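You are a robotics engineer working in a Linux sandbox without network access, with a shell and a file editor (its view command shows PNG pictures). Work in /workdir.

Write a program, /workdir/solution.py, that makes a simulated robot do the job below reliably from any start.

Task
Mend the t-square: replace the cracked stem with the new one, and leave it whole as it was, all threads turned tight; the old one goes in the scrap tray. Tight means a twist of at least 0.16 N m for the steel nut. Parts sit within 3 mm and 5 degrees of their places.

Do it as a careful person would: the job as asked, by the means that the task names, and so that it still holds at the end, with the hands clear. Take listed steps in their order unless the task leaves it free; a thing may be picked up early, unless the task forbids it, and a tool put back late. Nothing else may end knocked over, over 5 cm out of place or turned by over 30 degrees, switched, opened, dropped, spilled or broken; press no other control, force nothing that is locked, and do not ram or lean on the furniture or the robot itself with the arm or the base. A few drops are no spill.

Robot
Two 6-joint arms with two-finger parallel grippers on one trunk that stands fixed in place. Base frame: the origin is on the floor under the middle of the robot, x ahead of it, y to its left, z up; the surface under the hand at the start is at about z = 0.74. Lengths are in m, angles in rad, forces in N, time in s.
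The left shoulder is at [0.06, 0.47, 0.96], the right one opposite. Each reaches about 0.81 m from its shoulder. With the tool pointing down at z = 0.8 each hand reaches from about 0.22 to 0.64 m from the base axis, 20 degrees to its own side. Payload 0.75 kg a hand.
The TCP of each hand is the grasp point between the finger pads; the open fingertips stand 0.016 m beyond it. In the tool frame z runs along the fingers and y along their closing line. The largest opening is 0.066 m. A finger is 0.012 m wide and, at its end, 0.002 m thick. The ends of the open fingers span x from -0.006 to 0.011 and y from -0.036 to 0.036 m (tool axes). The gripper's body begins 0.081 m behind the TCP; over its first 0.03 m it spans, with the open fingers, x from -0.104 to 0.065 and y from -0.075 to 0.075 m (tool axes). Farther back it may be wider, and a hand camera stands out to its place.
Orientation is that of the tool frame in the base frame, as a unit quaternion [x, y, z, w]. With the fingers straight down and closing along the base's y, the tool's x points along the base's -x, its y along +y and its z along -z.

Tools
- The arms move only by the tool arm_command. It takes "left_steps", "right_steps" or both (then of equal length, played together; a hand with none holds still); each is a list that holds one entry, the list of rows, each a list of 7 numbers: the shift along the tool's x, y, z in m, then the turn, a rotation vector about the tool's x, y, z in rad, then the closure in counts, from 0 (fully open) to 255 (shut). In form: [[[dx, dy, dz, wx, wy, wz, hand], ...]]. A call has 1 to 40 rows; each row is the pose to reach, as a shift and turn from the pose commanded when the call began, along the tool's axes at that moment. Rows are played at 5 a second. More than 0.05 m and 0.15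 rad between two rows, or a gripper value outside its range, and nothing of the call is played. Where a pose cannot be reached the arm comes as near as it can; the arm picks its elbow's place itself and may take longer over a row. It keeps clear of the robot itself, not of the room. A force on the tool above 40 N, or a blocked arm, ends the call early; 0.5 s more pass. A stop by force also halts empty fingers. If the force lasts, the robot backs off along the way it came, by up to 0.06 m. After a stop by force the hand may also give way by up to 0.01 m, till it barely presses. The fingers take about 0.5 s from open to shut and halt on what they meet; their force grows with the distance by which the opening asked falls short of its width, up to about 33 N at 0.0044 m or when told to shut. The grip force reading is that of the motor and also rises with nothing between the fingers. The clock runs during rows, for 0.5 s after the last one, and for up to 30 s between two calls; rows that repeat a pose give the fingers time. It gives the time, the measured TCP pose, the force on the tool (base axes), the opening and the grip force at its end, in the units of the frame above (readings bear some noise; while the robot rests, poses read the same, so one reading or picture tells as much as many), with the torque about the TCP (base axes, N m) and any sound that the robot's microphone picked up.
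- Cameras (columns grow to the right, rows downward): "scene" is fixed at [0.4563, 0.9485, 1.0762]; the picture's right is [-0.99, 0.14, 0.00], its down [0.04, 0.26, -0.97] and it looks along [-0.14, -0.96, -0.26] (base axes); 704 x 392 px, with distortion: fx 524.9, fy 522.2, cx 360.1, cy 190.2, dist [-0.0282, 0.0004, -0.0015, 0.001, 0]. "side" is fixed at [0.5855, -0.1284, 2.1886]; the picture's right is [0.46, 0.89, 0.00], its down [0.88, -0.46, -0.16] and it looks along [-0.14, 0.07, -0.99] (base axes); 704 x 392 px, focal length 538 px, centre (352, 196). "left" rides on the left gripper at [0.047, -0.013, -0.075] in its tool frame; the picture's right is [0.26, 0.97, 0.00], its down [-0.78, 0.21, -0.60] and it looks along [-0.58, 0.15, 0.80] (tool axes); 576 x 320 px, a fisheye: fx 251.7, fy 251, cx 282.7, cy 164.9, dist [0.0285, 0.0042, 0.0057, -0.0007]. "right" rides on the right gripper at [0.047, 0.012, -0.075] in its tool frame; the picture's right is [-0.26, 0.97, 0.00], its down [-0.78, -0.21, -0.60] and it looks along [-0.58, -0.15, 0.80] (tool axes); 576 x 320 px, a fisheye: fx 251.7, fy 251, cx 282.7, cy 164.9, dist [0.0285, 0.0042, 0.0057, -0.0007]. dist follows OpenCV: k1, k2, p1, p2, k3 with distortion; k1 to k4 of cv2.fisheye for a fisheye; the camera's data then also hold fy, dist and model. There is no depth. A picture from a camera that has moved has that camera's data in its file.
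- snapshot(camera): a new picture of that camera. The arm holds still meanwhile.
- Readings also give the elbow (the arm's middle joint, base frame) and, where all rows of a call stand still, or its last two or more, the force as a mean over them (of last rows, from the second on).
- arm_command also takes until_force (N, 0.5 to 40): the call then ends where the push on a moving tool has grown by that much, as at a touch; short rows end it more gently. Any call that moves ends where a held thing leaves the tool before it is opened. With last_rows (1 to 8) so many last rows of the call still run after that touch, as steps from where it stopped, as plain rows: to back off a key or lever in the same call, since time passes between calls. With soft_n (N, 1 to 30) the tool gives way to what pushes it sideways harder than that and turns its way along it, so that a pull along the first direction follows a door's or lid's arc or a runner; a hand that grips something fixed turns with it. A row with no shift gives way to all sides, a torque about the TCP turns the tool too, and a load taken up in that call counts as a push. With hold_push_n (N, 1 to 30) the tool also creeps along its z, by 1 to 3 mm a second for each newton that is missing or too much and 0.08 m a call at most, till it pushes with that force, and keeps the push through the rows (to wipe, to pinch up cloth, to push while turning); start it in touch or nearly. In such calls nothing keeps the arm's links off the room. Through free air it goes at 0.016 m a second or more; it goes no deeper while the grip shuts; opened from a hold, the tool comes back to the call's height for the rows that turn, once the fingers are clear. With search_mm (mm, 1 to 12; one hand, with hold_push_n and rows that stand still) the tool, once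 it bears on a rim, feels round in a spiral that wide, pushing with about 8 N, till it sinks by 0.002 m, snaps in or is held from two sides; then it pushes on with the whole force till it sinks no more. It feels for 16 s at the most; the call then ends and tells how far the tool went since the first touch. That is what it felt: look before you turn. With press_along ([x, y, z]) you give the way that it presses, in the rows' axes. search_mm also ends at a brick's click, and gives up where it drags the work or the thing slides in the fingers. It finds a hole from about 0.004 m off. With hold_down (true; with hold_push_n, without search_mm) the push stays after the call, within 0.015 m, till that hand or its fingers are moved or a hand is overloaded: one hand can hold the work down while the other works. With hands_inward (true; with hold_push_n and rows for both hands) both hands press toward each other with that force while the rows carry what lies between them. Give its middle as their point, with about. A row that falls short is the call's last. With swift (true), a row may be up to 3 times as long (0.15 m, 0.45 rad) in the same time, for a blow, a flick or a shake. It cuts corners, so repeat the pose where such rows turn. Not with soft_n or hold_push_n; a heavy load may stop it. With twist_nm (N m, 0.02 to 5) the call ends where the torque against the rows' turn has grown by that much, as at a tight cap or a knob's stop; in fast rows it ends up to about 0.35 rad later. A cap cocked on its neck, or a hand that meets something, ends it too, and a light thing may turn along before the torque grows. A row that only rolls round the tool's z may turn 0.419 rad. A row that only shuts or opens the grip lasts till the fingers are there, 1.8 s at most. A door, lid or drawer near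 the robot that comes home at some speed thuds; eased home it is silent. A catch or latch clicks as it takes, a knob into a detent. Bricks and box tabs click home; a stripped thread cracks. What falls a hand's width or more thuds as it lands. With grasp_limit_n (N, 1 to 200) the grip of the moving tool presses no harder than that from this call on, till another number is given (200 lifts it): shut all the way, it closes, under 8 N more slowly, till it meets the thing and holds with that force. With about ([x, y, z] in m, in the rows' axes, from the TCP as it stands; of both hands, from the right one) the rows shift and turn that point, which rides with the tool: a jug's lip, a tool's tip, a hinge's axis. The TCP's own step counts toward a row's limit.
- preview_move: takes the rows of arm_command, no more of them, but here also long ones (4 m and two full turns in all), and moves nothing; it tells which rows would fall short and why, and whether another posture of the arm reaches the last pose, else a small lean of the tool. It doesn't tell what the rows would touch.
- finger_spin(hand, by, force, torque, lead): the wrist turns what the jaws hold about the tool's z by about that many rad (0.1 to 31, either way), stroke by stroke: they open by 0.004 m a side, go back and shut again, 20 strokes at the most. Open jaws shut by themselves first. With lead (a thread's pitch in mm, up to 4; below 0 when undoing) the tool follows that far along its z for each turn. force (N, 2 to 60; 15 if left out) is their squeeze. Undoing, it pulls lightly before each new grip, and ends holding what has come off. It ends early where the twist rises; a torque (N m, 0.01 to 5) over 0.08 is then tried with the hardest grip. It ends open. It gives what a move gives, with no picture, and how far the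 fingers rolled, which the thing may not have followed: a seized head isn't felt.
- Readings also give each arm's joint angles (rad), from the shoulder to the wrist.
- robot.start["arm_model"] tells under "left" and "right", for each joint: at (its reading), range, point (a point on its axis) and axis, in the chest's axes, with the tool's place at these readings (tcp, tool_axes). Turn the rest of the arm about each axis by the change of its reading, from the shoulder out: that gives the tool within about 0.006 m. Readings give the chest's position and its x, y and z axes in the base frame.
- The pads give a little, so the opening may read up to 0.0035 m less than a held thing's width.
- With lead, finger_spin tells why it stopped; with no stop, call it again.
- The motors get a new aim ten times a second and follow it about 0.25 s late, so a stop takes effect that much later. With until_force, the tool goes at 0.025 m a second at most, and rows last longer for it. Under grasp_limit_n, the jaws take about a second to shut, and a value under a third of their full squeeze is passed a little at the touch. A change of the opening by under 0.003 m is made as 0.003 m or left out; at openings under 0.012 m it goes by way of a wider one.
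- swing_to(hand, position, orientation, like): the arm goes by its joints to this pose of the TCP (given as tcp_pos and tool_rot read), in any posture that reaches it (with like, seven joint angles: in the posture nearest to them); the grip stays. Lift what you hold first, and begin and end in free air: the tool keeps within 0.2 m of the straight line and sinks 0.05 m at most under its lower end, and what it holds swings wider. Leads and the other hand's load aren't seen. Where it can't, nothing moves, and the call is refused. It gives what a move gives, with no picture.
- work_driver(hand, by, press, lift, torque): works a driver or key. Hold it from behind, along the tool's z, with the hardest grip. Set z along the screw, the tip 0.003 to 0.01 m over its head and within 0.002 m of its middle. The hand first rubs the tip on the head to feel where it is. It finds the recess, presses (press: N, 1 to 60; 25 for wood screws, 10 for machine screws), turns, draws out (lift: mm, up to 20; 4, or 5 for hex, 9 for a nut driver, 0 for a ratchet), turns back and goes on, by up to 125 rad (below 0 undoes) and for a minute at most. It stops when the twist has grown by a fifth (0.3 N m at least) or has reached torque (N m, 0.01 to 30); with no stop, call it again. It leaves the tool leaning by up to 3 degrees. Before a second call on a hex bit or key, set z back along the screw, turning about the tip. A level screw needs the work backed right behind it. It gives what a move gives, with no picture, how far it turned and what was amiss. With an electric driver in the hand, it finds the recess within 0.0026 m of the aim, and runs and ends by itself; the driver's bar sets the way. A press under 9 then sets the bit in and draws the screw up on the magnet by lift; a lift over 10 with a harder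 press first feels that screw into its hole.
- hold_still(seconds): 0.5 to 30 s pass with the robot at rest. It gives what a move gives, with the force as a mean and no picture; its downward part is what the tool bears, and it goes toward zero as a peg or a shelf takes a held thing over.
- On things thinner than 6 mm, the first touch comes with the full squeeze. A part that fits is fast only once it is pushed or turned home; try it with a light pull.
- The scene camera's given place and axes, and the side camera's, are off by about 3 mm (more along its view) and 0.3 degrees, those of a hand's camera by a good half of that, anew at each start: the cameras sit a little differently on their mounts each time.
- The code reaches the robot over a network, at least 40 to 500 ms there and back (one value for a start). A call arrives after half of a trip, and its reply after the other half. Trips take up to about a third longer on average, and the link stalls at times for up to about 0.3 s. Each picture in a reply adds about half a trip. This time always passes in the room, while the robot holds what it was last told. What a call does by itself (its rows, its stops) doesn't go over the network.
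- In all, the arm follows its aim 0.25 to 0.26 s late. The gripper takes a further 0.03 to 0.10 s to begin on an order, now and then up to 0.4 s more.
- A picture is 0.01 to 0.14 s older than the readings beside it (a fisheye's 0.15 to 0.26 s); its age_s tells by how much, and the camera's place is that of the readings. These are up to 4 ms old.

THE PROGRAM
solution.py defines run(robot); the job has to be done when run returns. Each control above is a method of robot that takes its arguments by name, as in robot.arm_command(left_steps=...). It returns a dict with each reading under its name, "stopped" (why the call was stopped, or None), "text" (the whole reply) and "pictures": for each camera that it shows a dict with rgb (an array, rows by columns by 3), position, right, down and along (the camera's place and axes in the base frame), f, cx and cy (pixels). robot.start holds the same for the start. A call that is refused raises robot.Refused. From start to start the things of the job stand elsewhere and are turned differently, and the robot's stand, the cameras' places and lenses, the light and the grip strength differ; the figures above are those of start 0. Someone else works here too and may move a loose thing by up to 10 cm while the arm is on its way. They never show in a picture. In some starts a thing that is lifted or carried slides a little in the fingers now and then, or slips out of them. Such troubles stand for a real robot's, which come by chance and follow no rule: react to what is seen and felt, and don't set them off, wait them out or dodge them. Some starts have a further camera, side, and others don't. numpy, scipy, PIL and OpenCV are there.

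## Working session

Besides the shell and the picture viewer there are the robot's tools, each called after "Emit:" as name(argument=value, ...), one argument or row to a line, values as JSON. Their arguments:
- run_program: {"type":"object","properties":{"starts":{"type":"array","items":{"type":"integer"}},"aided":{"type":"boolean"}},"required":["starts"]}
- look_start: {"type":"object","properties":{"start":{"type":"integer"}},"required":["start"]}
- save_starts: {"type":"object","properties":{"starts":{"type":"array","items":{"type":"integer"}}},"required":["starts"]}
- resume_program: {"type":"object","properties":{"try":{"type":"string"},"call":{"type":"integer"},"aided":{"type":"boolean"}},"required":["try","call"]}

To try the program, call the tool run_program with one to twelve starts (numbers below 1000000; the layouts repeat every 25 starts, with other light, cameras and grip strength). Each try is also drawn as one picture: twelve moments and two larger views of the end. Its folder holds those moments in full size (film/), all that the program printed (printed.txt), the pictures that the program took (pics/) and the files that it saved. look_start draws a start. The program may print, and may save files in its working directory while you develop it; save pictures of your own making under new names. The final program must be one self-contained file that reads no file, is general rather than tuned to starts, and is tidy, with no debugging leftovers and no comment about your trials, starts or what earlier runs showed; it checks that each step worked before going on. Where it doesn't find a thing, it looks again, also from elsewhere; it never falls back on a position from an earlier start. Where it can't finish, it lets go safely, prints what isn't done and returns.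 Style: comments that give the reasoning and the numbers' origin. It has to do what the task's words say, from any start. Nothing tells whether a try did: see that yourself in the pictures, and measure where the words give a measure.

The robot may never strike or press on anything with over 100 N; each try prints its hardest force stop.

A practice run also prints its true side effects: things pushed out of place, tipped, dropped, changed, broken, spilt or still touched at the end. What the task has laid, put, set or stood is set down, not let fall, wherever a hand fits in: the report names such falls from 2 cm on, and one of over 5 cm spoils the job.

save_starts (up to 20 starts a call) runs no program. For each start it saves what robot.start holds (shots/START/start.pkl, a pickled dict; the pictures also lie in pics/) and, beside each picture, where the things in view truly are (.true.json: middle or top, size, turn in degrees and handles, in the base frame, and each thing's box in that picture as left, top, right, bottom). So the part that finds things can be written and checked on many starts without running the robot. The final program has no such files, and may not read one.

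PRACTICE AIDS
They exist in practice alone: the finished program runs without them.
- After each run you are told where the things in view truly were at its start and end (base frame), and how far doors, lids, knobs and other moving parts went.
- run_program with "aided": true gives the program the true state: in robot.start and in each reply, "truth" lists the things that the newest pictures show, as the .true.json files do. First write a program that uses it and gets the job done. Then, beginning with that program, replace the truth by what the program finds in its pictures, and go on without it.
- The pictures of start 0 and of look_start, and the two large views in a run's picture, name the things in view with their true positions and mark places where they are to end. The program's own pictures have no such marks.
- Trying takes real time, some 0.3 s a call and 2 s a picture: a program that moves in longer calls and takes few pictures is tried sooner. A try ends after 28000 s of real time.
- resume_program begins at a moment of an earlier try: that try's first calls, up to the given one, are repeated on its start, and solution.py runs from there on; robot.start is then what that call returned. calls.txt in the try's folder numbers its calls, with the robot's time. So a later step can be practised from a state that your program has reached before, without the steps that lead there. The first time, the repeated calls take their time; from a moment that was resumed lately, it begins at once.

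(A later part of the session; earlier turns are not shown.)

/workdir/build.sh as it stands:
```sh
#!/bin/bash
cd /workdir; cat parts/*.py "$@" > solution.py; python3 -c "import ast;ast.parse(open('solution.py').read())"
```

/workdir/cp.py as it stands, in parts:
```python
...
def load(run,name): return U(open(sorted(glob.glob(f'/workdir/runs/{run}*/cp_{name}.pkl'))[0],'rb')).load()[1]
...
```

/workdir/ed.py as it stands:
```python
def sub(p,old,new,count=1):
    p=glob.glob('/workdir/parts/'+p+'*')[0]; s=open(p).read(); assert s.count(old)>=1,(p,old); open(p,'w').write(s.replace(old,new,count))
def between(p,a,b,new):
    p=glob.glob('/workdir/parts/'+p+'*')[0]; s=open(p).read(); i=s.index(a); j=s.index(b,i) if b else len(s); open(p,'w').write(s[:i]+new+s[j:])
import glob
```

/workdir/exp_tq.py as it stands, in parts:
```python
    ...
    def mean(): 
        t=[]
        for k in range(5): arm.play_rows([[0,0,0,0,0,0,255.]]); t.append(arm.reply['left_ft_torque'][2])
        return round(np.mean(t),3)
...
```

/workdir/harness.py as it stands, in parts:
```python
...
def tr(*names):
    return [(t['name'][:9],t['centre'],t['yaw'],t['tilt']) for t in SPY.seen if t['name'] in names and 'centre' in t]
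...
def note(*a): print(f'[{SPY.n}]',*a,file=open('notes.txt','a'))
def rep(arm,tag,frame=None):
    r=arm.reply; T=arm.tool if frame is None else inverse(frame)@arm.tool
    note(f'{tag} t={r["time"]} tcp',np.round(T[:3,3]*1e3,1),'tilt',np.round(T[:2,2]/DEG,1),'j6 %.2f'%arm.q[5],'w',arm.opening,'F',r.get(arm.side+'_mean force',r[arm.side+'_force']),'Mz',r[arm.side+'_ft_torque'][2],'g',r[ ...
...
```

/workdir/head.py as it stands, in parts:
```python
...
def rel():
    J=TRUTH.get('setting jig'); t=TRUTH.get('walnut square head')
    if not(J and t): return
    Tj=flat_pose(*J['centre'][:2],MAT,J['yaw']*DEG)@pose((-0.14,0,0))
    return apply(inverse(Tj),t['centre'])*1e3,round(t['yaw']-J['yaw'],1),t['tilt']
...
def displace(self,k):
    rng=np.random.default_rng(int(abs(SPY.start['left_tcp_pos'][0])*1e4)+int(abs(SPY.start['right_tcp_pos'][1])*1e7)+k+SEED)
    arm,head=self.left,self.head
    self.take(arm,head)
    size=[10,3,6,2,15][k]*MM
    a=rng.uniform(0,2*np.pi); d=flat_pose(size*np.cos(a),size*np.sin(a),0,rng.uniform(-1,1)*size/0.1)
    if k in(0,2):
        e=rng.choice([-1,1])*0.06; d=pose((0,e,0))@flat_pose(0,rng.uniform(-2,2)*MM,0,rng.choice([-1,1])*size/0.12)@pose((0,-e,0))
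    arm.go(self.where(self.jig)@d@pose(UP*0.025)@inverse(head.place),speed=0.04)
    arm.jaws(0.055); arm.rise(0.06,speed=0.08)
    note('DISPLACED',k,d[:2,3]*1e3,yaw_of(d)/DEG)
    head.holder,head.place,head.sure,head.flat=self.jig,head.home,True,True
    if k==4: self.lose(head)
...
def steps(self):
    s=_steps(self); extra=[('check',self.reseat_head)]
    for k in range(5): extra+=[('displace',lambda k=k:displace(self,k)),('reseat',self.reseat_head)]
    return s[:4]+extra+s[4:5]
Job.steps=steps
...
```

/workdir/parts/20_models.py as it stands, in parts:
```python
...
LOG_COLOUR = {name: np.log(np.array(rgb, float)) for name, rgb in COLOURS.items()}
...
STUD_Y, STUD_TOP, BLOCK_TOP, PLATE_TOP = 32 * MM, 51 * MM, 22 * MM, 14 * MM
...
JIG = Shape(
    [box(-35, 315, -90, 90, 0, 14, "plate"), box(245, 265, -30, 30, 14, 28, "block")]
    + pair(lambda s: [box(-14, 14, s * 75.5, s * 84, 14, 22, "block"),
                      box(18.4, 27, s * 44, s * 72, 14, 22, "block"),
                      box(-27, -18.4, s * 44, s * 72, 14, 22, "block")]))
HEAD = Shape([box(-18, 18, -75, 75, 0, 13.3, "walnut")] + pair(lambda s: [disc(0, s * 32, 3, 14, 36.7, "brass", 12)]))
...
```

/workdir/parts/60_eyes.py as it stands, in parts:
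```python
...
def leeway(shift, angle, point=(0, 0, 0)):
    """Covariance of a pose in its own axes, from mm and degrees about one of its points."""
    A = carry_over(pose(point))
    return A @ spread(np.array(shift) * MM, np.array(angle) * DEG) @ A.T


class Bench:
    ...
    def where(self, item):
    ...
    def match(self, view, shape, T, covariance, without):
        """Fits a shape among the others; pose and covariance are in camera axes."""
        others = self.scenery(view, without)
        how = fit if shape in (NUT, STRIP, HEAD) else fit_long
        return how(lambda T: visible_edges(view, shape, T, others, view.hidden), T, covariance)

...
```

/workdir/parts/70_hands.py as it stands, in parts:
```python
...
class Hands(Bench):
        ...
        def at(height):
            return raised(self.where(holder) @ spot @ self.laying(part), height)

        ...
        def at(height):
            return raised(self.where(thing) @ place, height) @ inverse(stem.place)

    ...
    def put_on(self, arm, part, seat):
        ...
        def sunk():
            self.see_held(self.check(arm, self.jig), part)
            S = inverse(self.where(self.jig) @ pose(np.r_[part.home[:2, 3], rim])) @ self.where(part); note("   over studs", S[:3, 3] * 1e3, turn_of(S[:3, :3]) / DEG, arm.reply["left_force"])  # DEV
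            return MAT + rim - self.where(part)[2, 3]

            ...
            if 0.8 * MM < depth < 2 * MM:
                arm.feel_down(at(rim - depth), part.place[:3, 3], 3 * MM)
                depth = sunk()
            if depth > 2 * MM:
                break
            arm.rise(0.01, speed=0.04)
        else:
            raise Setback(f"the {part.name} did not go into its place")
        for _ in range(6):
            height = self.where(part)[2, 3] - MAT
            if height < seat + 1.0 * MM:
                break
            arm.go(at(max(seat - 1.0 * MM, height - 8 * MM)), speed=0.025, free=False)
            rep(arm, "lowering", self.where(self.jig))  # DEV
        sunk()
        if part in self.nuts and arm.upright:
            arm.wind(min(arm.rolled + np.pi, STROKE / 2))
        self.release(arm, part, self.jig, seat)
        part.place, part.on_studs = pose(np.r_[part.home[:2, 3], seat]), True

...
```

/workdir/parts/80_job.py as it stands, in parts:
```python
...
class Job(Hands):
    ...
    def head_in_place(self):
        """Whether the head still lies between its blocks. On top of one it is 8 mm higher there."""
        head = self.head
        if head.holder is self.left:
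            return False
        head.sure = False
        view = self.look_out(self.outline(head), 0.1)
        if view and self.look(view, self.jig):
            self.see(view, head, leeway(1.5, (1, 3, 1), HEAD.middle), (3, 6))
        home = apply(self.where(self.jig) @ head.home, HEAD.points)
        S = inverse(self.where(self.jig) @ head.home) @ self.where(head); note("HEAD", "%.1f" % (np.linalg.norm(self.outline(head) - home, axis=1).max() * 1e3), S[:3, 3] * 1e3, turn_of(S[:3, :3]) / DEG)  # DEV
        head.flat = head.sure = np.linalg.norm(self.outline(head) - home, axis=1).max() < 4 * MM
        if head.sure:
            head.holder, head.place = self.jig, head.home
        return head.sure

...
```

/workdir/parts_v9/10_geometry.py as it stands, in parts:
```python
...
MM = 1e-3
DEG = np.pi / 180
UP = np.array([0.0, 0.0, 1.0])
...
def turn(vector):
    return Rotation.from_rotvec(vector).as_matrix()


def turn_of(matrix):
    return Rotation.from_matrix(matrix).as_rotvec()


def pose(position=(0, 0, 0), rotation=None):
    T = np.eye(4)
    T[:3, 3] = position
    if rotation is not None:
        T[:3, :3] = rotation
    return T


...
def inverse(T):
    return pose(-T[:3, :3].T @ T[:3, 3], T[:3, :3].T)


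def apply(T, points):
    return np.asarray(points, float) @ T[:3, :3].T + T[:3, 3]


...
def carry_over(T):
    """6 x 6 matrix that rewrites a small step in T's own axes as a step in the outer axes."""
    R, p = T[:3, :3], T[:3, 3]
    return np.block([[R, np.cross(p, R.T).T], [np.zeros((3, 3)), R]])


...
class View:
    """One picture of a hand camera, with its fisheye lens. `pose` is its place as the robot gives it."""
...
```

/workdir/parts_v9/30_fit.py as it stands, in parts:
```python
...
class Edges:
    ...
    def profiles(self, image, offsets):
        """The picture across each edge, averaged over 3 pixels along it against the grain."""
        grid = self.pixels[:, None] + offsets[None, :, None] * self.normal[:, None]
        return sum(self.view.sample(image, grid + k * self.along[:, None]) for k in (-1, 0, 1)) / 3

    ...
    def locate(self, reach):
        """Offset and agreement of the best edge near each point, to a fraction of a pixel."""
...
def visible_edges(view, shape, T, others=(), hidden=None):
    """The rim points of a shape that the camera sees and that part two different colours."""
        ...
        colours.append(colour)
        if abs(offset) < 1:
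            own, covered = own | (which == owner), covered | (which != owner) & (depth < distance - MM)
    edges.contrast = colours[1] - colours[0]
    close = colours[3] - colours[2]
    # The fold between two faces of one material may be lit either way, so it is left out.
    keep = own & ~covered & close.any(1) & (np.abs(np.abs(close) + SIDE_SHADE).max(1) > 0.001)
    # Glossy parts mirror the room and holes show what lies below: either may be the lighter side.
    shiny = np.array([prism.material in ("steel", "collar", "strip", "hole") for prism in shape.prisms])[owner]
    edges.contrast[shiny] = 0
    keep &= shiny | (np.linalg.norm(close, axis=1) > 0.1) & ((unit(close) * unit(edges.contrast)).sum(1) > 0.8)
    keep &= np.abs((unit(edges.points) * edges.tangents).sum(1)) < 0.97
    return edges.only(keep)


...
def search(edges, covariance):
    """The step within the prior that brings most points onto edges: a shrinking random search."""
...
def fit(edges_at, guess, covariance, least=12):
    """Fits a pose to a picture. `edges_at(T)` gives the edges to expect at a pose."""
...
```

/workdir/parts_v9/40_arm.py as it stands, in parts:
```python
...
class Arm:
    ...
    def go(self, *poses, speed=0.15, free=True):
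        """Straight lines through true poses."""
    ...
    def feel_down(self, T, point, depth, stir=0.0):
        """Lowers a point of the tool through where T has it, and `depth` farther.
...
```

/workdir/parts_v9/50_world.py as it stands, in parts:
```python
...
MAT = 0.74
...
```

```bash
cd /workdir && grep "see head" runs/039_start13/notes.txt | head -12 | cut -c1-120; cat > t_h2.py <<'EOF'
from dev import *
D=[]
for r,n,d,J,H,t in pickle.load(open('/tmp/head.pkl','rb')):
    V=View.__new__(View); V.__dict__.update(d); D.append((r[9:],n,V,J,H,t))
if __name__=='__main__':
    r,n,V,J,H,t=[d for d in D if d[:2]==('13',269)][0]
    e=visible_edges(V,HEAD,J@pose(UP*PLATE_TOP),[(JIG,J)],V.hidden)
    off,ag=e.locate(3); pr=e.profiles(V.rgb,np.array([-2.,2.]))
    for k in range(0,len(off),5): print(apply(inverse(J),e.points[k])*1e3,'off %.1f ag %.2f'%(off[k],ag[k]),e.contrast[k],pr[k].round().astype(int).tolist())
EOF
python3 t_h2.py
```

```text
[266] see head 0.64 0.58 0.27 e0.61 56 [-0.4   0.05 -0.8 ] [ 0.28 -0.5  -0.25]
[269] see head 0.47 0.40 0.35 e0.52 38 [-0.17  0.15 -0.11] [ 0.01  0.01 -0.01]
[280] see head 0.61 0.52 0.27 e0.56 51 [-0.22  0.11 -0.34] [ 0.18 -0.07 -0.61]
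[282] see head 0.63 0.54 0.24 e0.58 51 [-0.13  1.04 -0.22] [ 0.09  0.01 -0.1 ]
[288] see head 0.72 0.70 0.27 e0.68 57 [-0.35 -0.56  0.27] [-0.   -0.04  0.11]
[294] see head 0.76 0.69 0.17 e0.73 79 [6.22 0.42 3.21] [  0.55 -14.22   1.23]
[297] see head 0.71 0.61 0.18 e0.68 61 [-0.43 -0.61  0.97] [0.16 0.65 0.28]
[299] see head 0.73 0.64 0.18 e0.69 60 [ 0.21 -0.15  0.42] [ 0.01  0.28 -0.17]
[304] see head 0.78 0.78 0.23 e0.74 62 [-0.02  0.99 -0.49] [-0.56 -0.32 -0.08]
[306] see head 0.67 0.67 0.32 e0.63 54 [-0.24  0.54 -0.63] [ 0.19 -0.43 -0.05]
[310] see head 0.75 0.74 0.24 e0.72 62 [-0.14  0.5  -0.49] [ 0.2  -0.21 -0.15]
[312] see head 0.68 0.65 0.28 e0.64 55 [-0.08  0.31 -0.24] [ 0.07 -0.02 -0.04]
[ 18.  -37.5  27.3] off 2.1 ag 0.55 [0.58 1.01 1.32] [[116, 86, 66], [124, 130, 129]]
[ 18.   -17.76  27.3 ] off 1.9 ag 0.49 [0.58 1.01 1.32] [[99, 73, 55], [120, 128, 128]]
[18.    1.97 27.3 ] off -2.1 ag 0.86 [0.58 1.01 1.32] [[25, 16, 9], [18, 18, 16]]
[18.   21.71 27.3 ] off -1.7 ag 0.73 [0.58 1.01 1.32] [[27, 17, 9], [18, 17, 15]]
[18.   41.45 27.3 ] off 1.8 ag 0.23 [0.65 0.88 0.74] [[29, 19, 9], [24, 16, 7]]
[18.   61.18 27.3 ] off 1.9 ag 0.70 [0.65 0.88 0.74] [[27, 16, 7], [33, 24, 10]]
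[12.  75.  27.3] off 1.1 ag 0.88 [0.65 0.88 0.74] [[26, 15, 6], [43, 32, 15]]
[-8.  75.  27.3] off -2.8 ag 0.00 [0.65 0.88 0.74] [[58, 39, 26], [65, 49, 28]]
[-18.    65.13  27.3 ] off 0.3 ag 0.89 [0.65 0.88 0.74] [[80, 55, 35], [161, 131, 86]]
[-18.    45.39  27.3 ] off 0.2 ag 0.52 [0.65 0.88 0.74] [[29, 17, 7], [37, 24, 11]]
[-18.    25.66  27.3 ] off -0.1 ag 0.77 [0.58 1.01 1.32] [[27, 17, 8], [27, 26, 21]]
[-18.     5.92  27.3 ] off 0.2 ag 0.75 [0.58 1.01 1.32] [[32, 19, 9], [26, 25, 21]]
[-18.   -13.82  27.3 ] off 0.7 ag 0.76 [0.58 1.01 1.32] [[134, 102, 80], [131, 136, 134]]
[-18.   -33.55  27.3 ] off 0.1 ag 0.90 [0.58 1.01 1.32] [[135, 107, 89], [220, 230, 230]]
[ 2.9  32.78 50.7 ] off -0.3 ag 0.85 [-0.63 -0.88 -0.6 ] [[84, 70, 30], [18, 10, 1]]
[-2.9  32.78 50.7 ] off -0.0 ag 0.83 [-0.63 -0.88 -0.6 ] [[87, 65, 25], [24, 12, 2]]
[ 0.78 29.1  28.  ] off -1.4 ag 0.39 [-0.19 -0.44 -0.17] [[47, 37, 16], [18, 9, 4]]
[  2.12 -29.88  28.  ] off -1.2 ag 0.65 [-0.19 -0.44 -0.17] [[110, 91, 40], [51, 44, 36]]
[ -2.9  -32.78  50.7 ] off -1.6 ag 0.56 [-0.63 -0.88 -0.6 ] [[218, 205, 176], [166, 129, 100]]
[  2.9  -32.78  28.  ] off -2.5 ag 0.00 [-0.19 -0.44 -0.17] [[126, 101, 57], [144, 114, 95]]
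```

```bash
cd /workdir && cat > t_h3.py <<'EOF'
from t_h2 import *
import dev
sub=[d for d in D if d[5] is None][::6]+[d for d in D if d[5] is not None and d[5][2]==0]
for col in ((115,75,55),(135,100,80),(150,105,80),(170,115,85),(190,130,95),(150,115,95)):
    dev.LOG_COLOUR['walnut']=np.log(np.array(col,float)); r=[]
    for run,n,V,J,H,t in sub:
        A=carry_over(H); f=fit(lambda T:visible_edges(V,HEAD,T,[(JIG,J)],V.hidden),H,A@leeway(1.5,(1.5,2,1),HEAD.middle)@A.T); r.append((f.support,f.count))
    r=np.array(r); print(col,r.mean(0),r.min(0))
EOF
python3 t_h3.py
```

```text
(115, 75, 55) [ 0.7  58.83] [ 0.55 32.  ]
(135, 100, 80) [ 0.59 47.96] [ 0.45 29.  ]
(150, 105, 80) [ 0.62 50.87] [ 0.5 31. ]
(170, 115, 85) [ 0.6  49.28] [ 0.42 32.  ]
(190, 130, 95) [ 0.59 48.65] [ 0.31 24.  ]
(150, 115, 95) [ 0.49 38.98] [ 0.27 19.  ]
```

```bash
cd /workdir && cat > t_h4.py <<'EOF'
from t_h2 import *
import dev,inspect
mode=sys.argv[1]
if mode=='shiny':
    src=open('parts/30_fit.py').read().replace('("steel", "collar", "strip", "hole")','("steel", "collar", "strip", "hole", "walnut")'); exec(src,dev.__dict__)
ve=dev.visible_edges
home=pose(UP*PLATE_TOP)
starts=[pose()]+[pose(UP*4*MM,turn(np.array(a)*DEG)) for a in ((3,0,0),(-3,0,0),(0,13,0),(0,-13,0))]+[pose(UP*8*MM)]
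for run,n,V,J,H,t in D:
    if t is None: continue
    fs=[]
    for S in starts:
        G=J@home@S; A=carry_over(G)
        fs.append(fit(lambda T:ve(V,HEAD,T,[(JIG,J)],V.hidden),G,A@leeway((2,2,0.7),(0.5,1.5,1.5))@A.T))
    k=int(np.argmax([f.evidence for f in fs])); S=inverse(J@home)@fs[k].T
    print(run,n,'true z%.0f tilt %d'%(t[0][2]-32,t[2]),'| best',k,S[:3,3]*1e3,turn_of(S[:3,:3])/DEG,[int(f.evidence) for f in fs],'%.2f'%fs[k].support,'' if (k==0)==(t[2]==0 and t[0][2]<34) else 'WRONG')
EOF
python3 t_h4.py plain > /tmp/a.txt & python3 t_h4.py shiny > /tmp/b.txt; wait; cat /tmp/a.txt; grep -c WRONG /tmp/b.txt
```

```text
13 266 true z0 tilt 0 | best 0 [-0.57 -0.34 -0.15] [ 0.09 -0.38 -0.36] [90, 24, 60, 32, 32, 40] 0.61 
13 294 true z5 tilt 14 | best 4 [ 5.38 -0.89  5.01] [ -0.03 -13.25   1.08] [122, 75, 64, 20, 151, 23] 0.69 
13 323 true z4 tilt 15 | best 4 [ 4.18 -0.87  4.69] [  0.17 -13.38  -0.04] [137, 84, 90, 57, 178, 37] 0.77 
13 353 true z4 tilt 3 | best 0 [ 1.33 -0.31 -0.24] [-0.22 -0.38  0.64] [104, 4, 92, 60, 57, 66] 0.63 WRONG
13 382 true z5 tilt 4 | best 2 [-0.05 -4.65  3.99] [-2.96 -0.5   0.43] [81, 27, 82, 22, 70, 25] 0.60 
13 412 true z4 tilt 3 | best 0 [ 0.55 -1.2  -0.03] [ 0.14 -0.02 -0.72] [152, 147, 102, 41, 140, 74] 0.69 WRONG
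13 444 true z8 tilt 13 | best 3 [-0.1  -0.03  3.97] [-0.12 13.13  0.79] [18, 3, 61, 83, 28, 38] 0.56 
13 478 true z5 tilt 3 | best 0 [ 1.32  0.12 -0.12] [-0.14 -0.26  0.64] [124, 39, 121, 40, 62, 43] 0.59 WRONG
13 507 true z8 tilt 0 | best 3 [ 6.85 -0.15  2.78] [ 0.27 13.05  4.11] [-90, -47, -86, 25, -83, -62] 0.38 
13 539 true z5 tilt 3 | best 2 [-0.11 -1.47  3.56] [-3.1   0.32 -0.11] [83, 10, 86, 39, 49, 44] 0.60 
13 541 true z5 tilt 3 | best 2 [-0.11 -1.43  3.62] [-3.2   0.08 -0.17] [79, 33, 95, 33, 47, 56] 0.63 
1/ 258 true z0 tilt 0 | best 0 [ 0.26 -0.26 -0.15] [ 0.11  0.36 -0.06] [139, 113, 101, 40, 79, 56] 0.68 
1/ 274 true z8 tilt 0 | best 1 [-3.21 -0.26  3.99] [ 3.   -0.46  3.93] [33, 87, 72, 37, 82, 74] 0.59 
1/ 306 true z4 tilt 3 | best 2 [ 0.43 -0.85  3.74] [-3.05 -0.1  -0.37] [104, 94, 158, 45, 115, 120] 0.73 
1/ 335 true z4 tilt 3 | best 2 [ 0.4  -0.95  3.74] [-3.05 -0.17 -0.36] [139, 84, 162, 72, 104, 139] 0.75 
1/ 351 true z4 tilt 13 | best 3 [-1.5  -0.67  4.15] [ 0.14 12.9  -0.66] [97, 70, 90, 102, 74, 62] 0.60 
1/ 383 true z5 tilt 4 | best 2 [ 0.3  -0.52  3.95] [-2.93 -0.12  0.4 ] [107, 47, 113, 56, 95, 69] 0.62 
1/ 400 true z8 tilt 0 | best 1 [-2.29  2.52  4.17] [ 2.84 -0.35 -2.64] [109, 136, 91, 81, 82, 132] 0.70 
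1/ 430 true z5 tilt 4 | best 2 [ 0.05 -1.41  3.85] [-2.99 -0.16  0.23] [146, 69, 157, 96, 100, 112] 0.72 
1/ 462 true z4 tilt 3 | best 2 [ 0.31 -0.65  3.66] [-2.96  0.03 -0.26] [116, 96, 172, 68, 100, 130] 0.75 
1/ 493 true z5 tilt 4 | best 2 [-0.04 -0.6   3.84] [-3.   -0.21  0.17] [103, 96, 146, 106, 90, 108] 0.69 
1/ 525 true z5 tilt 3 | best 2 [ 0.23 -1.49  3.62] [-2.99  0.26 -0.31] [144, 85, 160, 65, 101, 110] 0.73 
1/ 542 true z5 tilt 3 | best 1 [-0.11  3.75  4.12] [ 3.04  0.13 -0.25] [119, 143, 85, 97, 92, 123] 0.71 
1/ 572 true z4 tilt 14 | best 2 [-0.19 -0.37  3.87] [-2.9   0.04 -0.06] [115, 80, 121, 90, 79, 78] 0.59 
1/ 584 true z4 tilt 14 | best 2 [-0.37 -0.48  3.86] [-2.95  0.04  0.06] [60, 89, 91, 33, 82, 50] 0.53 
1/ 616 true z4 tilt 14 | best 0 [-0.44  0.72 -0.09] [-0.07  0.05  0.81] [123, 57, 99, 42, 65, 51] 0.62 WRONG
1/ 641 true z8 tilt 0 | best 2 [ 0.23 -0.52  4.05] [-2.96  0.03  0.82] [-35, -29, -23, -33, -48, -52] 0.28 
1/ 668 true z0 tilt 0 | best 0 [-0.1  -0.35 -0.09] [ 0.1   0.1  -0.32] [165, 112, 123, 50, 81, 76] 0.72 
1/ 670 true z0 tilt 0 | best 0 [-0.03 -0.19 -0.2 ] [-0.01  0.16 -0.48] [159, 127, 111, 47, 89, 48] 0.70 
8 260 true z0 tilt 0 | best 0 [ 0.35 -0.6   0.2 ] [ 0.34 -0.25  0.11] [170, 80, 67, 67, 122, 40] 0.81 
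8 277 true z8 tilt 0 | best 5 [ 6.38 -1.93  8.06] [ 0.23 -0.33 -4.02] [-53, 115, -90, 30, -102, 184] 0.78 
8 315 true z0 tilt 0 | best 0 [ 0.25 -0.55  0.16] [ 0.08 -0.15  0.3 ] [172, 102, 92, 88, 128, 43] 0.83 
8 333 true z8 tilt 15 | best 3 [-1.73  2.26  4.43] [-0.15 12.61 -2.09] [46, 87, 51, 109, 95, 86] 0.59 
8 371 true z0 tilt 0 | best 0 [ 0.31 -0.32  0.45] [ 0.18 -0.16  0.22] [144, 100, 81, 68, 128, 12] 0.74 
8 387 true z4 tilt 14 | best 3 [-1.92 -0.55  4.25] [ 0.16 13.83  0.13] [76, 86, 62, 173, 121, 53] 0.78 
8 414 true z0 tilt 0 | best 0 [ 0.06 -0.5   0.11] [ 0.08 -0.43  0.2 ] [188, 123, 110, 93, 123, 38] 0.85 
8 430 true z4 tilt 3 | best 2 [-0.19 -0.84  4.06] [-3.03 -0.13  0.23] [63, 64, 130, 57, 47, 84] 0.69 
8 457 true z0 tilt 0 | best 0 [ 0.26 -0.53  0.49] [ 0.08 -0.06  0.23] [183, 88, 87, 94, 130, 36] 0.82 
8 500 true z8 tilt 15 | best 1 [-3.29 -0.51  3.86] [ 3.01 -0.02  0.98] [-16, -16, -30, -49, -83, -62] 0.31 
8 529 true z0 tilt 0 | best 0 [ 0.15 -0.44  0.17] [ 0.17 -0.43  0.13] [176, 101, 81, 49, 146, 26] 0.81 
8 531 true z0 tilt 0 | best 0 [ 0.1  -0.51  0.29] [ 0.11 -0.33  0.08] [211, 84, 75, 73, 151, 50] 0.88 
5
```

```bash
cd /workdir && cat > /tmp/e.py <<'EOF'
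import sys; sys.path.insert(0,'/workdir')
from ed import *
between('70','''        for _ in range(6):
            height = self.where(part)[2, 3] - MAT''','''        sunk()
        if part in self.nuts and arm.upright''','''        before = np.inf
        for tries in range(7):
            height = self.where(part)[2, 3] - MAT
            if height < seat + 1.0 * MM:
                break
            if height > max(seat + 2.5 * MM, before - 0.5 * MM):
                # It has caught, or the head lies on the edge of a block; stirring lets it slide off.
                arm.feel_down(at(height), part.place[:3, 3], 1 * MM, stir=(2.5 + 0.5 * tries) * MM)
                note("STIR", part.name, (height - seat) * 1e3, (rim - sunk() - seat) * 1e3, arm.reply["left_force"])  # DEV
                sunk()
            else:
                arm.go(at(max(seat - 1.0 * MM, height - 8 * MM)), speed=0.025, free=False)
            before = height
            rep(arm, "lowering", self.where(self.jig))  # DEV
''')
sub('80','axis=1).max() < 4 * MM','axis=1).max() < 5 * MM')
EOF
python3 /tmp/e.py; python3 - <<'EOF'
# how often would the stir have fired in ordinary runs? heights of successive lowering steps
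import glob,re
from collections import Counter
c=Counter()
for f in sorted(glob.glob('/workdir/runs/03[4-8]*/notes.txt')):
    seq=[]
    for l in open(f):
        m=re.match(r'\[\d+\] lowering t=\S+ tcp \[\s*(\S+)\s+(\S+)\s+([^\s\]]+)',l)
        if m: seq.append(float(m[3]))
        elif seq:
            c[len(seq)]+=1
            if len(seq)>=5: print(f[14:27],seq)
            seq=[]
print(c)
EOF
```

```text
034_start126/ [56.4, 51.7, 46.8, 44.8, 43.8, 43.8]
034_start127/ [52.6, 45.6, 45.4, 44.1, 44.1, 44.1]
034_start129/ [70.0, 70.6, 70.7, 70.9, 71.1, 68.1]
034_start132/ [54.2, 47.9, 41.7, 41.5, 41.3, 41.2]
034_start134/ [56.0, 49.2, 43.9, 43.7, 43.5, 43.1]
036_start11/n [57.9, 54.4, 54.2, 54.0, 53.9, 53.7]
036_start2/no [65.0, 61.1, 55.3, 54.9, 54.8, 54.7]
037_start0/no [62.3, 57.6, 55.4, 55.3, 55.3, 55.3]
037_start0/no [68.1, 68.1, 68.1, 68.1, 68.0, 68.0]
037_start11/n [58.0, 52.7, 48.4, 46.4, 43.7, 43.6]
037_start11/n [59.4, 59.1, 59.1, 59.1, 59.1, 59.1]
037_start19/n [57.7, 53.6, 48.9, 43.0, 41.4]
037_start8/no [54.6, 48.9, 43.4, 42.9, 42.1]
037_start8/no [60.9, 54.9, 53.8, 53.4, 53.0]
038_start137/ [51.9, 47.6, 43.3, 42.8, 42.5, 42.2]
038_start141/ [62.7, 58.5, 55.6, 55.3, 54.9, 54.7]
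038_start147/ [57.6, 53.1, 49.1, 43.7, 42.8]
038_start148/ [55.5, 50.2, 43.7, 43.4, 43.2, 43.1]
038_start149/ [55.1, 51.4, 45.2, 43.8, 43.6, 43.4]
038_start163/ [61.3, 61.2, 61.2, 61.2, 61.2, 61.2]
038_start167/ [52.1, 46.6, 43.6, 43.4, 43.2, 42.8]
Counter({2: 29, 1: 24, 3: 19, 6: 17, 4: 8, 5: 4})
```

```bash
cd /workdir && cat > /tmp/e.py <<'EOF'
import sys; sys.path.insert(0,'/workdir')
from ed import *
sub('70','''            if height > max(seat + 2.5 * MM, before - 0.5 * MM):
                # It has caught, or the head lies on the edge of a block; stirring lets it slide off.
''','''            if part in (self.head, self.new) and height > max(seat + 2.5 * MM, before - 0.5 * MM):
                # The head rests on the edge of a block, and slides off it when stirred.
''')
sub('70','''                note("STIR", part.name, (height - seat) * 1e3, (rim - sunk() - seat) * 1e3, arm.reply["left_force"])  # DEV
                sunk()
''','''                sunk()
                note("STIR", part.name, (height - seat) * 1e3, (self.where(part)[2, 3] - MAT - seat) * 1e3, arm.reply["left_force"], tr("walnut square head"))  # DEV
''')
EOF
python3 /tmp/e.py; python3 - <<'EOF'
s=open('/workdir/head.py').read()
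s=s.replace("size=[10,3,6,2,15][k]*MM","size=[10,3,6,4,15,2][k]*MM").replace("    arm.go(self.where(self.jig)@d@","    if k==5: d=pose((0,rng.choice([-1,1])*0.0025,0)); Job.head_in_place=lambda self:True\n    arm.go(self.where(self.jig)@d@")
s=s.replace("return s[:4]+extra+s[4:5]","return s[:4]+extra+[('displace',lambda:displace(self,5))]+s[4:5]+[('end',lambda:note('HEADTRUE',rel()))]")
open('/workdir/head.py','w').write(s)
EOF
./build.sh harness.py head.py
```

```text
(no output)
```

Emit:
run_program(
  starts=[13,1,20,5,9,17],
  aided=true,
)

```text
start 13: the program ran to its end; ended at 804 s after 528 calls; force stops 0; side effects: none; picture: runs/040_start13/film.png
truly, at the start (base frame, m): setting jig middle [0.498, 0.003, 0.754], turned -82.0 degrees; walnut square head middle [0.479, 0.141, 0.772], turned -82.0 degrees; new stem middle [0.417, -0.282, 0.762], turned -179.0 degrees; clamp strip middle [0.479, 0.141, 0.777], turned -82.0 degrees; steel nut middle [0.447, 0.137, 0.787], turned -82.0 degrees; steel nut middle [0.51, 0.146, 0.787], turned -82.0 degrees; cracked stem middle [0.497, 0.009, 0.771], turned -82.0 degrees; scrap tray top [0.45, 0.325, 0.744], turned -11.0 degrees; scrap tray middle [0.45, 0.325, 0.755], turned -11.0 degrees; spare stem board middle [0.417, -0.282, 0.75], turned -179.0 degrees
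truly, at the end (base frame, m): setting jig middle [0.499, 0.002, 0.754], turned -82.0 degrees; walnut square head middle [0.479, 0.141, 0.772], turned -82.0 degrees; new stem middle [0.497, 0.008, 0.771], turned -82.0 degrees; clamp strip middle [0.366, 0.2, 0.744], turned -82.0 degrees; steel nut middle [0.428, 0.071, 0.76], turned -51.0 degrees; steel nut middle [0.436, 0.02, 0.76], turned -77.0 degrees; cracked stem middle [0.455, 0.323, 0.746], turned -11.0 degrees; scrap tray top [0.45, 0.325, 0.744], turned -11.0 degrees; spare stem board middle [0.417, -0.282, 0.75], turned -179.0 degrees; scrap tray middle [0.45, 0.325, 0.755], turned -11.0 degrees
the t-square is mended

start 1: the program ran to its end; ended at 1555 s after 696 calls; force stops 0; side effects: none; picture: runs/040_start1/film.png
truly, at the start (base frame, m): setting jig middle [0.39, 0.069, 0.754], turned -98.0 degrees; walnut square head middle [0.408, 0.208, 0.772], turned -98.0 degrees; new stem middle [0.461, -0.255, 0.762], turned 155.0 degrees; clamp strip middle [0.408, 0.208, 0.777], turned -98.0 degrees; steel nut middle [0.377, 0.212, 0.787], turned -98.0 degrees; steel nut middle [0.44, 0.204, 0.787], turned -98.0 degrees; cracked stem middle [0.391, 0.075, 0.771], turned -98.0 degrees; scrap tray top [0.471, 0.376, 0.744], turned -7.0 degrees; scrap tray middle [0.471, 0.376, 0.755], turned -7.0 degrees; spare stem board middle [0.461, -0.255, 0.75], turned 155.0 degrees
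truly, at the end (base frame, m): setting jig middle [0.391, 0.069, 0.754], turned -98.0 degrees; walnut square head middle [0.408, 0.193, 0.78], turned -97.0 degrees; new stem middle [0.461, -0.255, 0.762], turned 155.0 degrees; clamp strip middle [0.474, 0.269, 0.744], turned -98.0 degrees; steel nut middle [0.346, 0.151, 0.76], turned -82.0 degrees; steel nut middle [0.46, 0.137, 0.76], turned -78.0 degrees; cracked stem middle [0.477, 0.374, 0.746], turned -7.0 degrees; scrap tray top [0.471, 0.376, 0.744], turned -7.0 degrees; spare stem board middle [0.461, -0.255, 0.75], turned 155.0 degrees; scrap tray middle [0.471, 0.376, 0.755], turned -7.0 degrees
setback: the head is not where it was
setback: the left hand cannot get at the head
setback: the head is nowhere to be seen, or cannot be got at
setback: the head is nowhere to be seen, or cannot be got at
setback: the head is nowhere to be seen, or cannot be got at
setback: the head is nowhere to be seen, or cannot be got at
setback: the head is nowhere to be seen, or cannot be got at
setback: the head is nowhere to be seen, or cannot be got at
setback: the head is nowhere to be seen, or cannot be got at
setback: the head is nowhere to be seen, or cannot be got at
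not done: reseat; displace; fit the new stem; end

start 20: the program ran to its end; ended at 1507 s after 822 calls; force stops 0; side effects: none; picture: runs/040_start20/film.png
truly, at the start (base frame, m): setting jig middle [0.509, -0.019, 0.754], turned -85.0 degrees; walnut square head middle [0.497, 0.12, 0.772], turned -85.0 degrees; new stem middle [0.452, -0.306, 0.762], turned -173.0 degrees; clamp strip middle [0.497, 0.12, 0.777], turned -85.0 degrees; steel nut middle [0.465, 0.118, 0.787], turned -85.0 degrees; steel nut middle [0.529, 0.123, 0.787], turned -85.0 degrees; cracked stem middle [0.508, -0.013, 0.771], turned -85.0 degrees; scrap tray top [0.472, 0.272, 0.744], turned -6.0 degrees; scrap tray middle [0.472, 0.272, 0.755], turned -6.0 degrees; spare stem board middle [0.452, -0.306, 0.75], turned -173.0 degrees
truly, at the end (base frame, m): setting jig middle [0.509, -0.02, 0.754], turned -85.0 degrees; walnut square head middle [0.497, 0.12, 0.772], turned -85.0 degrees; new stem middle [0.508, -0.013, 0.771], turned -85.0 degrees; clamp strip middle [0.381, 0.179, 0.744], turned -85.0 degrees; steel nut middle [0.446, 0.05, 0.76], turned -54.0 degrees; steel nut middle [0.377, 0.121, 0.746], turned -81.0 degrees; cracked stem middle [0.473, 0.271, 0.746], turned -6.0 degrees; scrap tray top [0.472, 0.273, 0.744], turned -6.0 degrees; spare stem board middle [0.452, -0.306, 0.75], turned -173.0 degrees; scrap tray middle [0.472, 0.273, 0.755], turned -6.0 degrees
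setback: the left arm did not get there (stopped in row 8 (left hand): the held thing left the tool; the commanded pose is now the measured one)
setback: the head is nowhere to be seen, or cannot be got at
setback: the head is nowhere to be seen, or cannot be got at
setback: the new stem is not down on its seat
the t-square is mended

start 5: the program ran to its end; ended at 950 s after 598 calls; force stops 0; side effects: none; picture: runs/040_start5/film.png
truly, at the start (base frame, m): setting jig middle [0.485, 0.037, 0.754], turned -88.0 degrees; walnut square head middle [0.481, 0.177, 0.772], turned -88.0 degrees; new stem middle [0.437, -0.256, 0.762], turned 170.0 degrees; clamp strip middle [0.481, 0.177, 0.777], turned -88.0 degrees; steel nut middle [0.449, 0.176, 0.787], turned -88.0 degrees; steel nut middle [0.513, 0.178, 0.787], turned -88.0 degrees; cracked stem middle [0.485, 0.043, 0.771], turned -88.0 degrees; scrap tray top [0.474, 0.308, 0.744], turned -1.0 degrees; scrap tray middle [0.474, 0.308, 0.755], turned -1.0 degrees; spare stem board middle [0.437, -0.256, 0.75], turned 170.0 degrees
truly, at the end (base frame, m): setting jig middle [0.485, 0.037, 0.754], turned -88.0 degrees; walnut square head middle [0.481, 0.176, 0.772], turned -88.0 degrees; new stem middle [0.485, 0.042, 0.771], turned -88.0 degrees; clamp strip middle [0.345, 0.161, 0.744], turned 2.0 degrees; steel nut middle [0.422, 0.109, 0.76], turned -81.0 degrees; steel nut middle [0.424, 0.061, 0.76], turned -76.0 degrees; cracked stem middle [0.48, 0.307, 0.746], turned -1.0 degrees; scrap tray top [0.474, 0.308, 0.744], turned -1.0 degrees; spare stem board middle [0.437, -0.256, 0.75], turned 170.0 degrees; scrap tray middle [0.474, 0.308, 0.755], turned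 -1.0 degrees
the t-square is mended

start 9: the program ran to its end; ended at 1201 s after 683 calls; force stops 0; side effects: none; picture: runs/040_start9/film.png
truly, at the start (base frame, m): setting jig middle [0.495, 0.064, 0.754], turned -104.0 degrees; walnut square head middle [0.528, 0.201, 0.772], turned -104.0 degrees; new stem middle [0.444, -0.26, 0.762], turned 174.0 degrees; clamp strip middle [0.528, 0.201, 0.777], turned -104.0 degrees; steel nut middle [0.497, 0.208, 0.787], turned -104.0 degrees; steel nut middle [0.559, 0.193, 0.787], turned -104.0 degrees; cracked stem middle [0.496, 0.07, 0.771], turned -104.0 degrees; scrap tray top [0.457, 0.37, 0.744], turned 7.0 degrees; spare stem board middle [0.444, -0.26, 0.75], turned 174.0 degrees
truly, at the end (base frame, m): setting jig middle [0.495, 0.064, 0.754], turned -104.0 degrees; walnut square head middle [0.529, 0.2, 0.772], turned -104.0 degrees; new stem middle [0.497, 0.069, 0.771], turned -104.0 degrees; clamp strip middle [0.441, 0.077, 0.758], turned -14.0 degrees; steel nut middle [0.457, 0.155, 0.76], turned -43.0 degrees; steel nut middle [0.574, 0.26, 0.746], turned -70.0 degrees; cracked stem middle [0.46, 0.372, 0.746], turned 7.0 degrees; scrap tray top [0.457, 0.37, 0.744], turned 7.0 degrees; spare stem board middle [0.444, -0.26, 0.75], turned 174.0 degrees; scrap tray middle [0.457, 0.37, 0.755], turned 7.0 degrees
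setback: row 1 steps farther than a row can; nothing moved
setback: the head is nowhere to be seen, or cannot be got at
the t-square is mended

start 17: the program ran to its end; ended at 948 s after 546 calls; force stops 0; side effects: none; picture: runs/040_start17/film.png
truly, at the start (base frame, m): setting jig middle [0.504, 0.077, 0.754], turned -80.0 degrees; walnut square head middle [0.48, 0.215, 0.772], turned -80.0 degrees; new stem middle [0.484, -0.255, 0.762], turned -163.0 degrees; clamp strip middle [0.48, 0.215, 0.777], turned -80.0 degrees; steel nut middle [0.449, 0.209, 0.787], turned -80.0 degrees; steel nut middle [0.512, 0.22, 0.787], turned -80.0 degrees; cracked stem middle [0.503, 0.083, 0.771], turned -80.0 degrees; scrap tray top [0.451, 0.36, 0.744], turned 3.0 degrees; scrap tray middle [0.451, 0.36, 0.755], turned 3.0 degrees; spare stem board middle [0.484, -0.255, 0.75], turned -163.0 degrees
truly, at the end (base frame, m): setting jig middle [0.505, 0.077, 0.754], turned -80.0 degrees; walnut square head middle [0.481, 0.215, 0.772], turned -80.0 degrees; new stem middle [0.504, 0.083, 0.771], turned -80.0 degrees; clamp strip middle [0.451, 0.062, 0.758], turned 9.0 degrees; steel nut middle [0.436, 0.142, 0.76], turned -51.0 degrees; steel nut middle [0.549, 0.162, 0.76], turned -76.0 degrees; cracked stem middle [0.455, 0.361, 0.746], turned 3.0 degrees; scrap tray top [0.451, 0.36, 0.744], turned 3.0 degrees; scrap tray middle [0.451, 0.36, 0.755], turned 3.0 degrees; spare stem board middle [0.484, -0.255, 0.75], turned -163.0 degrees
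the t-square is mended
```

```bash
cd /workdir && python3 - <<'EOF'
import re
for s in (13,1,20,5,9,17):
    out=[]
    for l in open(f'runs/040_start{s}/notes.txt'):
        n=l[1:l.index(']')] if l.startswith('[') and ']' in l else ''
        if 'DISPLACED' in l: out.append('\n  D'+l.split()[2])
        elif ' HEAD ' in l: out.append(f'[{n}]{l.split()[2]}')
        elif 'HEADTRUE' in l:
            m=re.search(r'array\(\[(.*?)\]\), (.*?), (\d+)',l); out.append('(z%.0f t%s)'%(float(m[1].split(',')[2])-32,m[3]))
        elif 'STIR' in l: p=l.replace('new stem','stem').split(); out.append('stir-%s %.0f>%.0f'%(p[2],float(p[3]),float(p[4])))
        elif 'SETBACK' in l: out.append(f'!{n}')
    print(s,' '.join(out))
EOF
grep -B3 -A1 "steps farther" runs/040_start9/notes.txt | cut -c1-200
```

```text
13 [256]1.2 (z0 t0) 
  D0 [273]13.9 (z8 t0) [301]1.4 (z0 t0) 
  D1 [320]3.1 (z5 t4) 
  D2 [337]0.6 (z0 t0) 
  D3 [355]15.3 (z8 t14) stir-head 3>3 stir-head 3>2 [411]1.0 (z0 t0) 
  D4 [434]16.7 (z8 t0) [461]0.7 (z0 t0) 
  D5 (z0 t0)
1 [252]1.2 (z0 t0) 
  D0 [269]13.3 (z8 t0) [298]1.4 (z4 t3) 
  D1 [314]11.9 (z8 t14) [345]1.4 (z5 t3) 
  D2 [362]9.2 (z8 t0) [387]2.1 (z5 t3) 
  D3 [403]1.7 (z8 t14) !408 !422 
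  D4 !517 !574 !631 !688 !688 !688 !688 !688
20 [299]0.5 (z0 t0) 
  D0 [316]12.3 (z8 t0) [343]0.7 (z0 t0) 
  D1 [362]8.3 (z4 t13) [392]0.8 (z0 t0) 
  D2 [411]9.7 (z8 t0) stir-head 3>3 stir-head 3>3 stir-head 3>3 stir-head 3>2 [446]0.5 (z0 t0) 
  D3 [462]13.7 (z8 t13) [490]0.5 (z0 t0) 
  D4 [521]23.0 (z8 t0) [558]0.9 (z0 t0) !567 !627 !683 
  D5 !776 (z0 t0)
5 [259]1.0 (z0 t0) 
  D0 [276]10.4 (z8 t0) stir-head 3>3 stir-head 3>3 stir-head 3>1 [310]0.6 (z0 t0) 
  D1 [327]13.9 (z8 t13) [358]2.4 (z5 t3) 
  D2 [374]9.0 (z8 t0) stir-head 3>3 stir-head 3>2 [416]0.8 (z0 t0) 
  D3 [434]13.8 (z8 t14) [462]0.4 (z0 t0) 
  D4 [489]23.3 (z8 t13) [522]1.0 (z0 t0) 
  D5 (z0 t0)
9 [288]1.3 (z0 t0) 
  D0 [305]14.0 (z8 t0) !319 (z48 t0) [353]0.4 (z0 t0) 
  D1 [372]4.3 (z8 t0) 
  D2 [389]16.2 (z8 t16) [458]0.4 (z0 t0) 
  D3 [474]15.8 (z8 t14) [502]0.6 (z0 t0) 
  D4 !576 [586]19.3 (z8 t0) [615]0.6 (z0 t0) 
  D5 (z0 t0)
17 [267]1.4 (z0 t0) 
  D0 [283]17.0 (z8 t13) stir-head 3>2 [314]2.3 (z5 t3) 
  D1 [332]3.6 (z5 t3) 
  D2 [348]8.5 (z8 t0) [378]1.6 (z4 t3) 
  D3 [394]2.8 (z5 t3) 
  D4 [425]27.7 (z8 t0) [468]2.1 (z4 t3) 
  D5 stir-stem 3>3 stir-stem 3>1 (z0 t0)
[316] at head t=507.9 tcp [ 0.4  3.3 18.3] tilt [-0.4  0. ] j6 0.34 w 0.0509 F [0.7, -0.4, -0.5] Mz -0.02 g 0.1  
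[319] look setting jig 0.00 e0.00 0/7  [0. 0. 0.] [0. 0. 0.] off [-0.98 -0.48  0.16  2.34  0.01  1.08]
[319] see head 0.90 0.85 0.07 e0.88 69 [-0.28 -1.37  1.29] [-0.73  0.11  0.24]
[319] SETBACK row 1 steps farther than a row can; nothing moved
[321] HEADTRUE False (array([-5.76,  1.79, 80.  ]), 5.0, 0)
```

```bash
cd /workdir && cat > t_h5.py <<'EOF'
from t_h2 import *
import dev
sub=[d for d in D if d[5] is None][::6]+[d for d in D if d[5] is not None and d[5][2]==0]
for k in (0,0.5,0.7,0.85,1.0,'shiny'):
    def ve(V,T,J):
        e=visible_edges(V,HEAD,T,[(JIG,J)],V.hidden); rim=apply(inverse(T),e.points)[:,2]<13.5*MM
        if k=='shiny': e.contrast[rim]=0
        else: e.contrast[rim]-=k*e.contrast[rim].mean(1,keepdims=True)
        return e
    r=[]
    for run,n,V,J,H,t in sub:
        A=carry_over(H); f=fit(lambda T:ve(V,T,J),H,A@leeway(1.5,(1.5,2,1),HEAD.middle)@A.T)
        rim=apply(inverse(f.T),f.edges.points)[:,2]<13.5*MM; r.append((f.support,f.count,f.found[rim].mean(),f.found[~rim].mean(),rim.sum(),(~rim).sum()))
    r=np.array(r); print(k,r.mean(0),r.min(0))
EOF
python3 t_h5.py
```

```text
0 [ 0.7  58.83  0.69  0.49 63.7  28.8 ] [ 0.55 32.    0.25  0.    4.    6.  ]
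0.5 [ 0.71 59.96  0.71  0.49 65.87 26.56] [ 0.56 32.    0.5   0.   19.    6.  ]
0.7 [ 0.69 58.37  0.68  0.49 65.41 27.15] [ 0.49 32.    0.41  0.    8.    6.  ]
0.85 [ 0.57 48.06   nan  0.48 62.72 29.48] [ 0.34 25.     nan  0.    0.    6.  ]
1.0 [ 0.52 44.3    nan  0.48 61.52 30.19] [ 0.36 22.     nan  0.    0.    6.  ]
shiny [ 0.8  69.81   nan  0.5  62.91 28.81] [ 0.59 30.     nan  0.24  0.   13.  ]/workdir/t_h5.py:13: RuntimeWarning: Mean of empty slice.
  rim=apply(inverse(f.T),f.edges.points)[:,2]<13.5*MM; r.append((f.support,f.count,f.found[rim].mean(),f.found[~rim].mean(),rim.sum(),(~rim).sum()))
numpy/_core/_methods.py:144: RuntimeWarning: invalid value encountered in scalar divide
  ret = ret.dtype.type(ret / rcount)
```

```bash
cd /workdir && grep -l "steps farther" runs/*/printed.txt; python3 - <<'EOF'
import pickle,glob,numpy as np
from scipy.spatial.transform import Rotation as R
S=[];A=[]
for f in glob.glob('/workdir/runs/0[34][0-9]*/log.pkl'):
    for n,a,k,r in pickle.load(open(f,'rb')):
        if a!='arm_command': continue
        rows=np.array([[0]*7]+(k.get('left_steps') or k.get('right_steps'))[0])
        if np.abs(rows[:,:5]).max()<1e-9: continue
        S.append(np.linalg.norm(np.diff(rows[:,:3],axis=0),axis=1).max())
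        r_=R.from_rotvec(rows[:,3:6]); A.append((r_[:-1].inv()*r_[1:]).magnitude().max())
print(len(S),np.round(np.sort(S)[-8:],4),np.round(np.sort(A)[-8:],3),(np.array(S)>.045).sum(),(np.array(A)>.135).sum())
EOF
```

```text
runs/017_start51/printed.txt
runs/032_start14/printed.txt
runs/040_start9/printed.txt
21584 [0.0458 0.046  0.0465 0.0467 0.0468 0.0469 0.0474 0.0479] [0.121 0.123 0.123 0.126 0.131 0.132 0.135 0.137] 12 2
```

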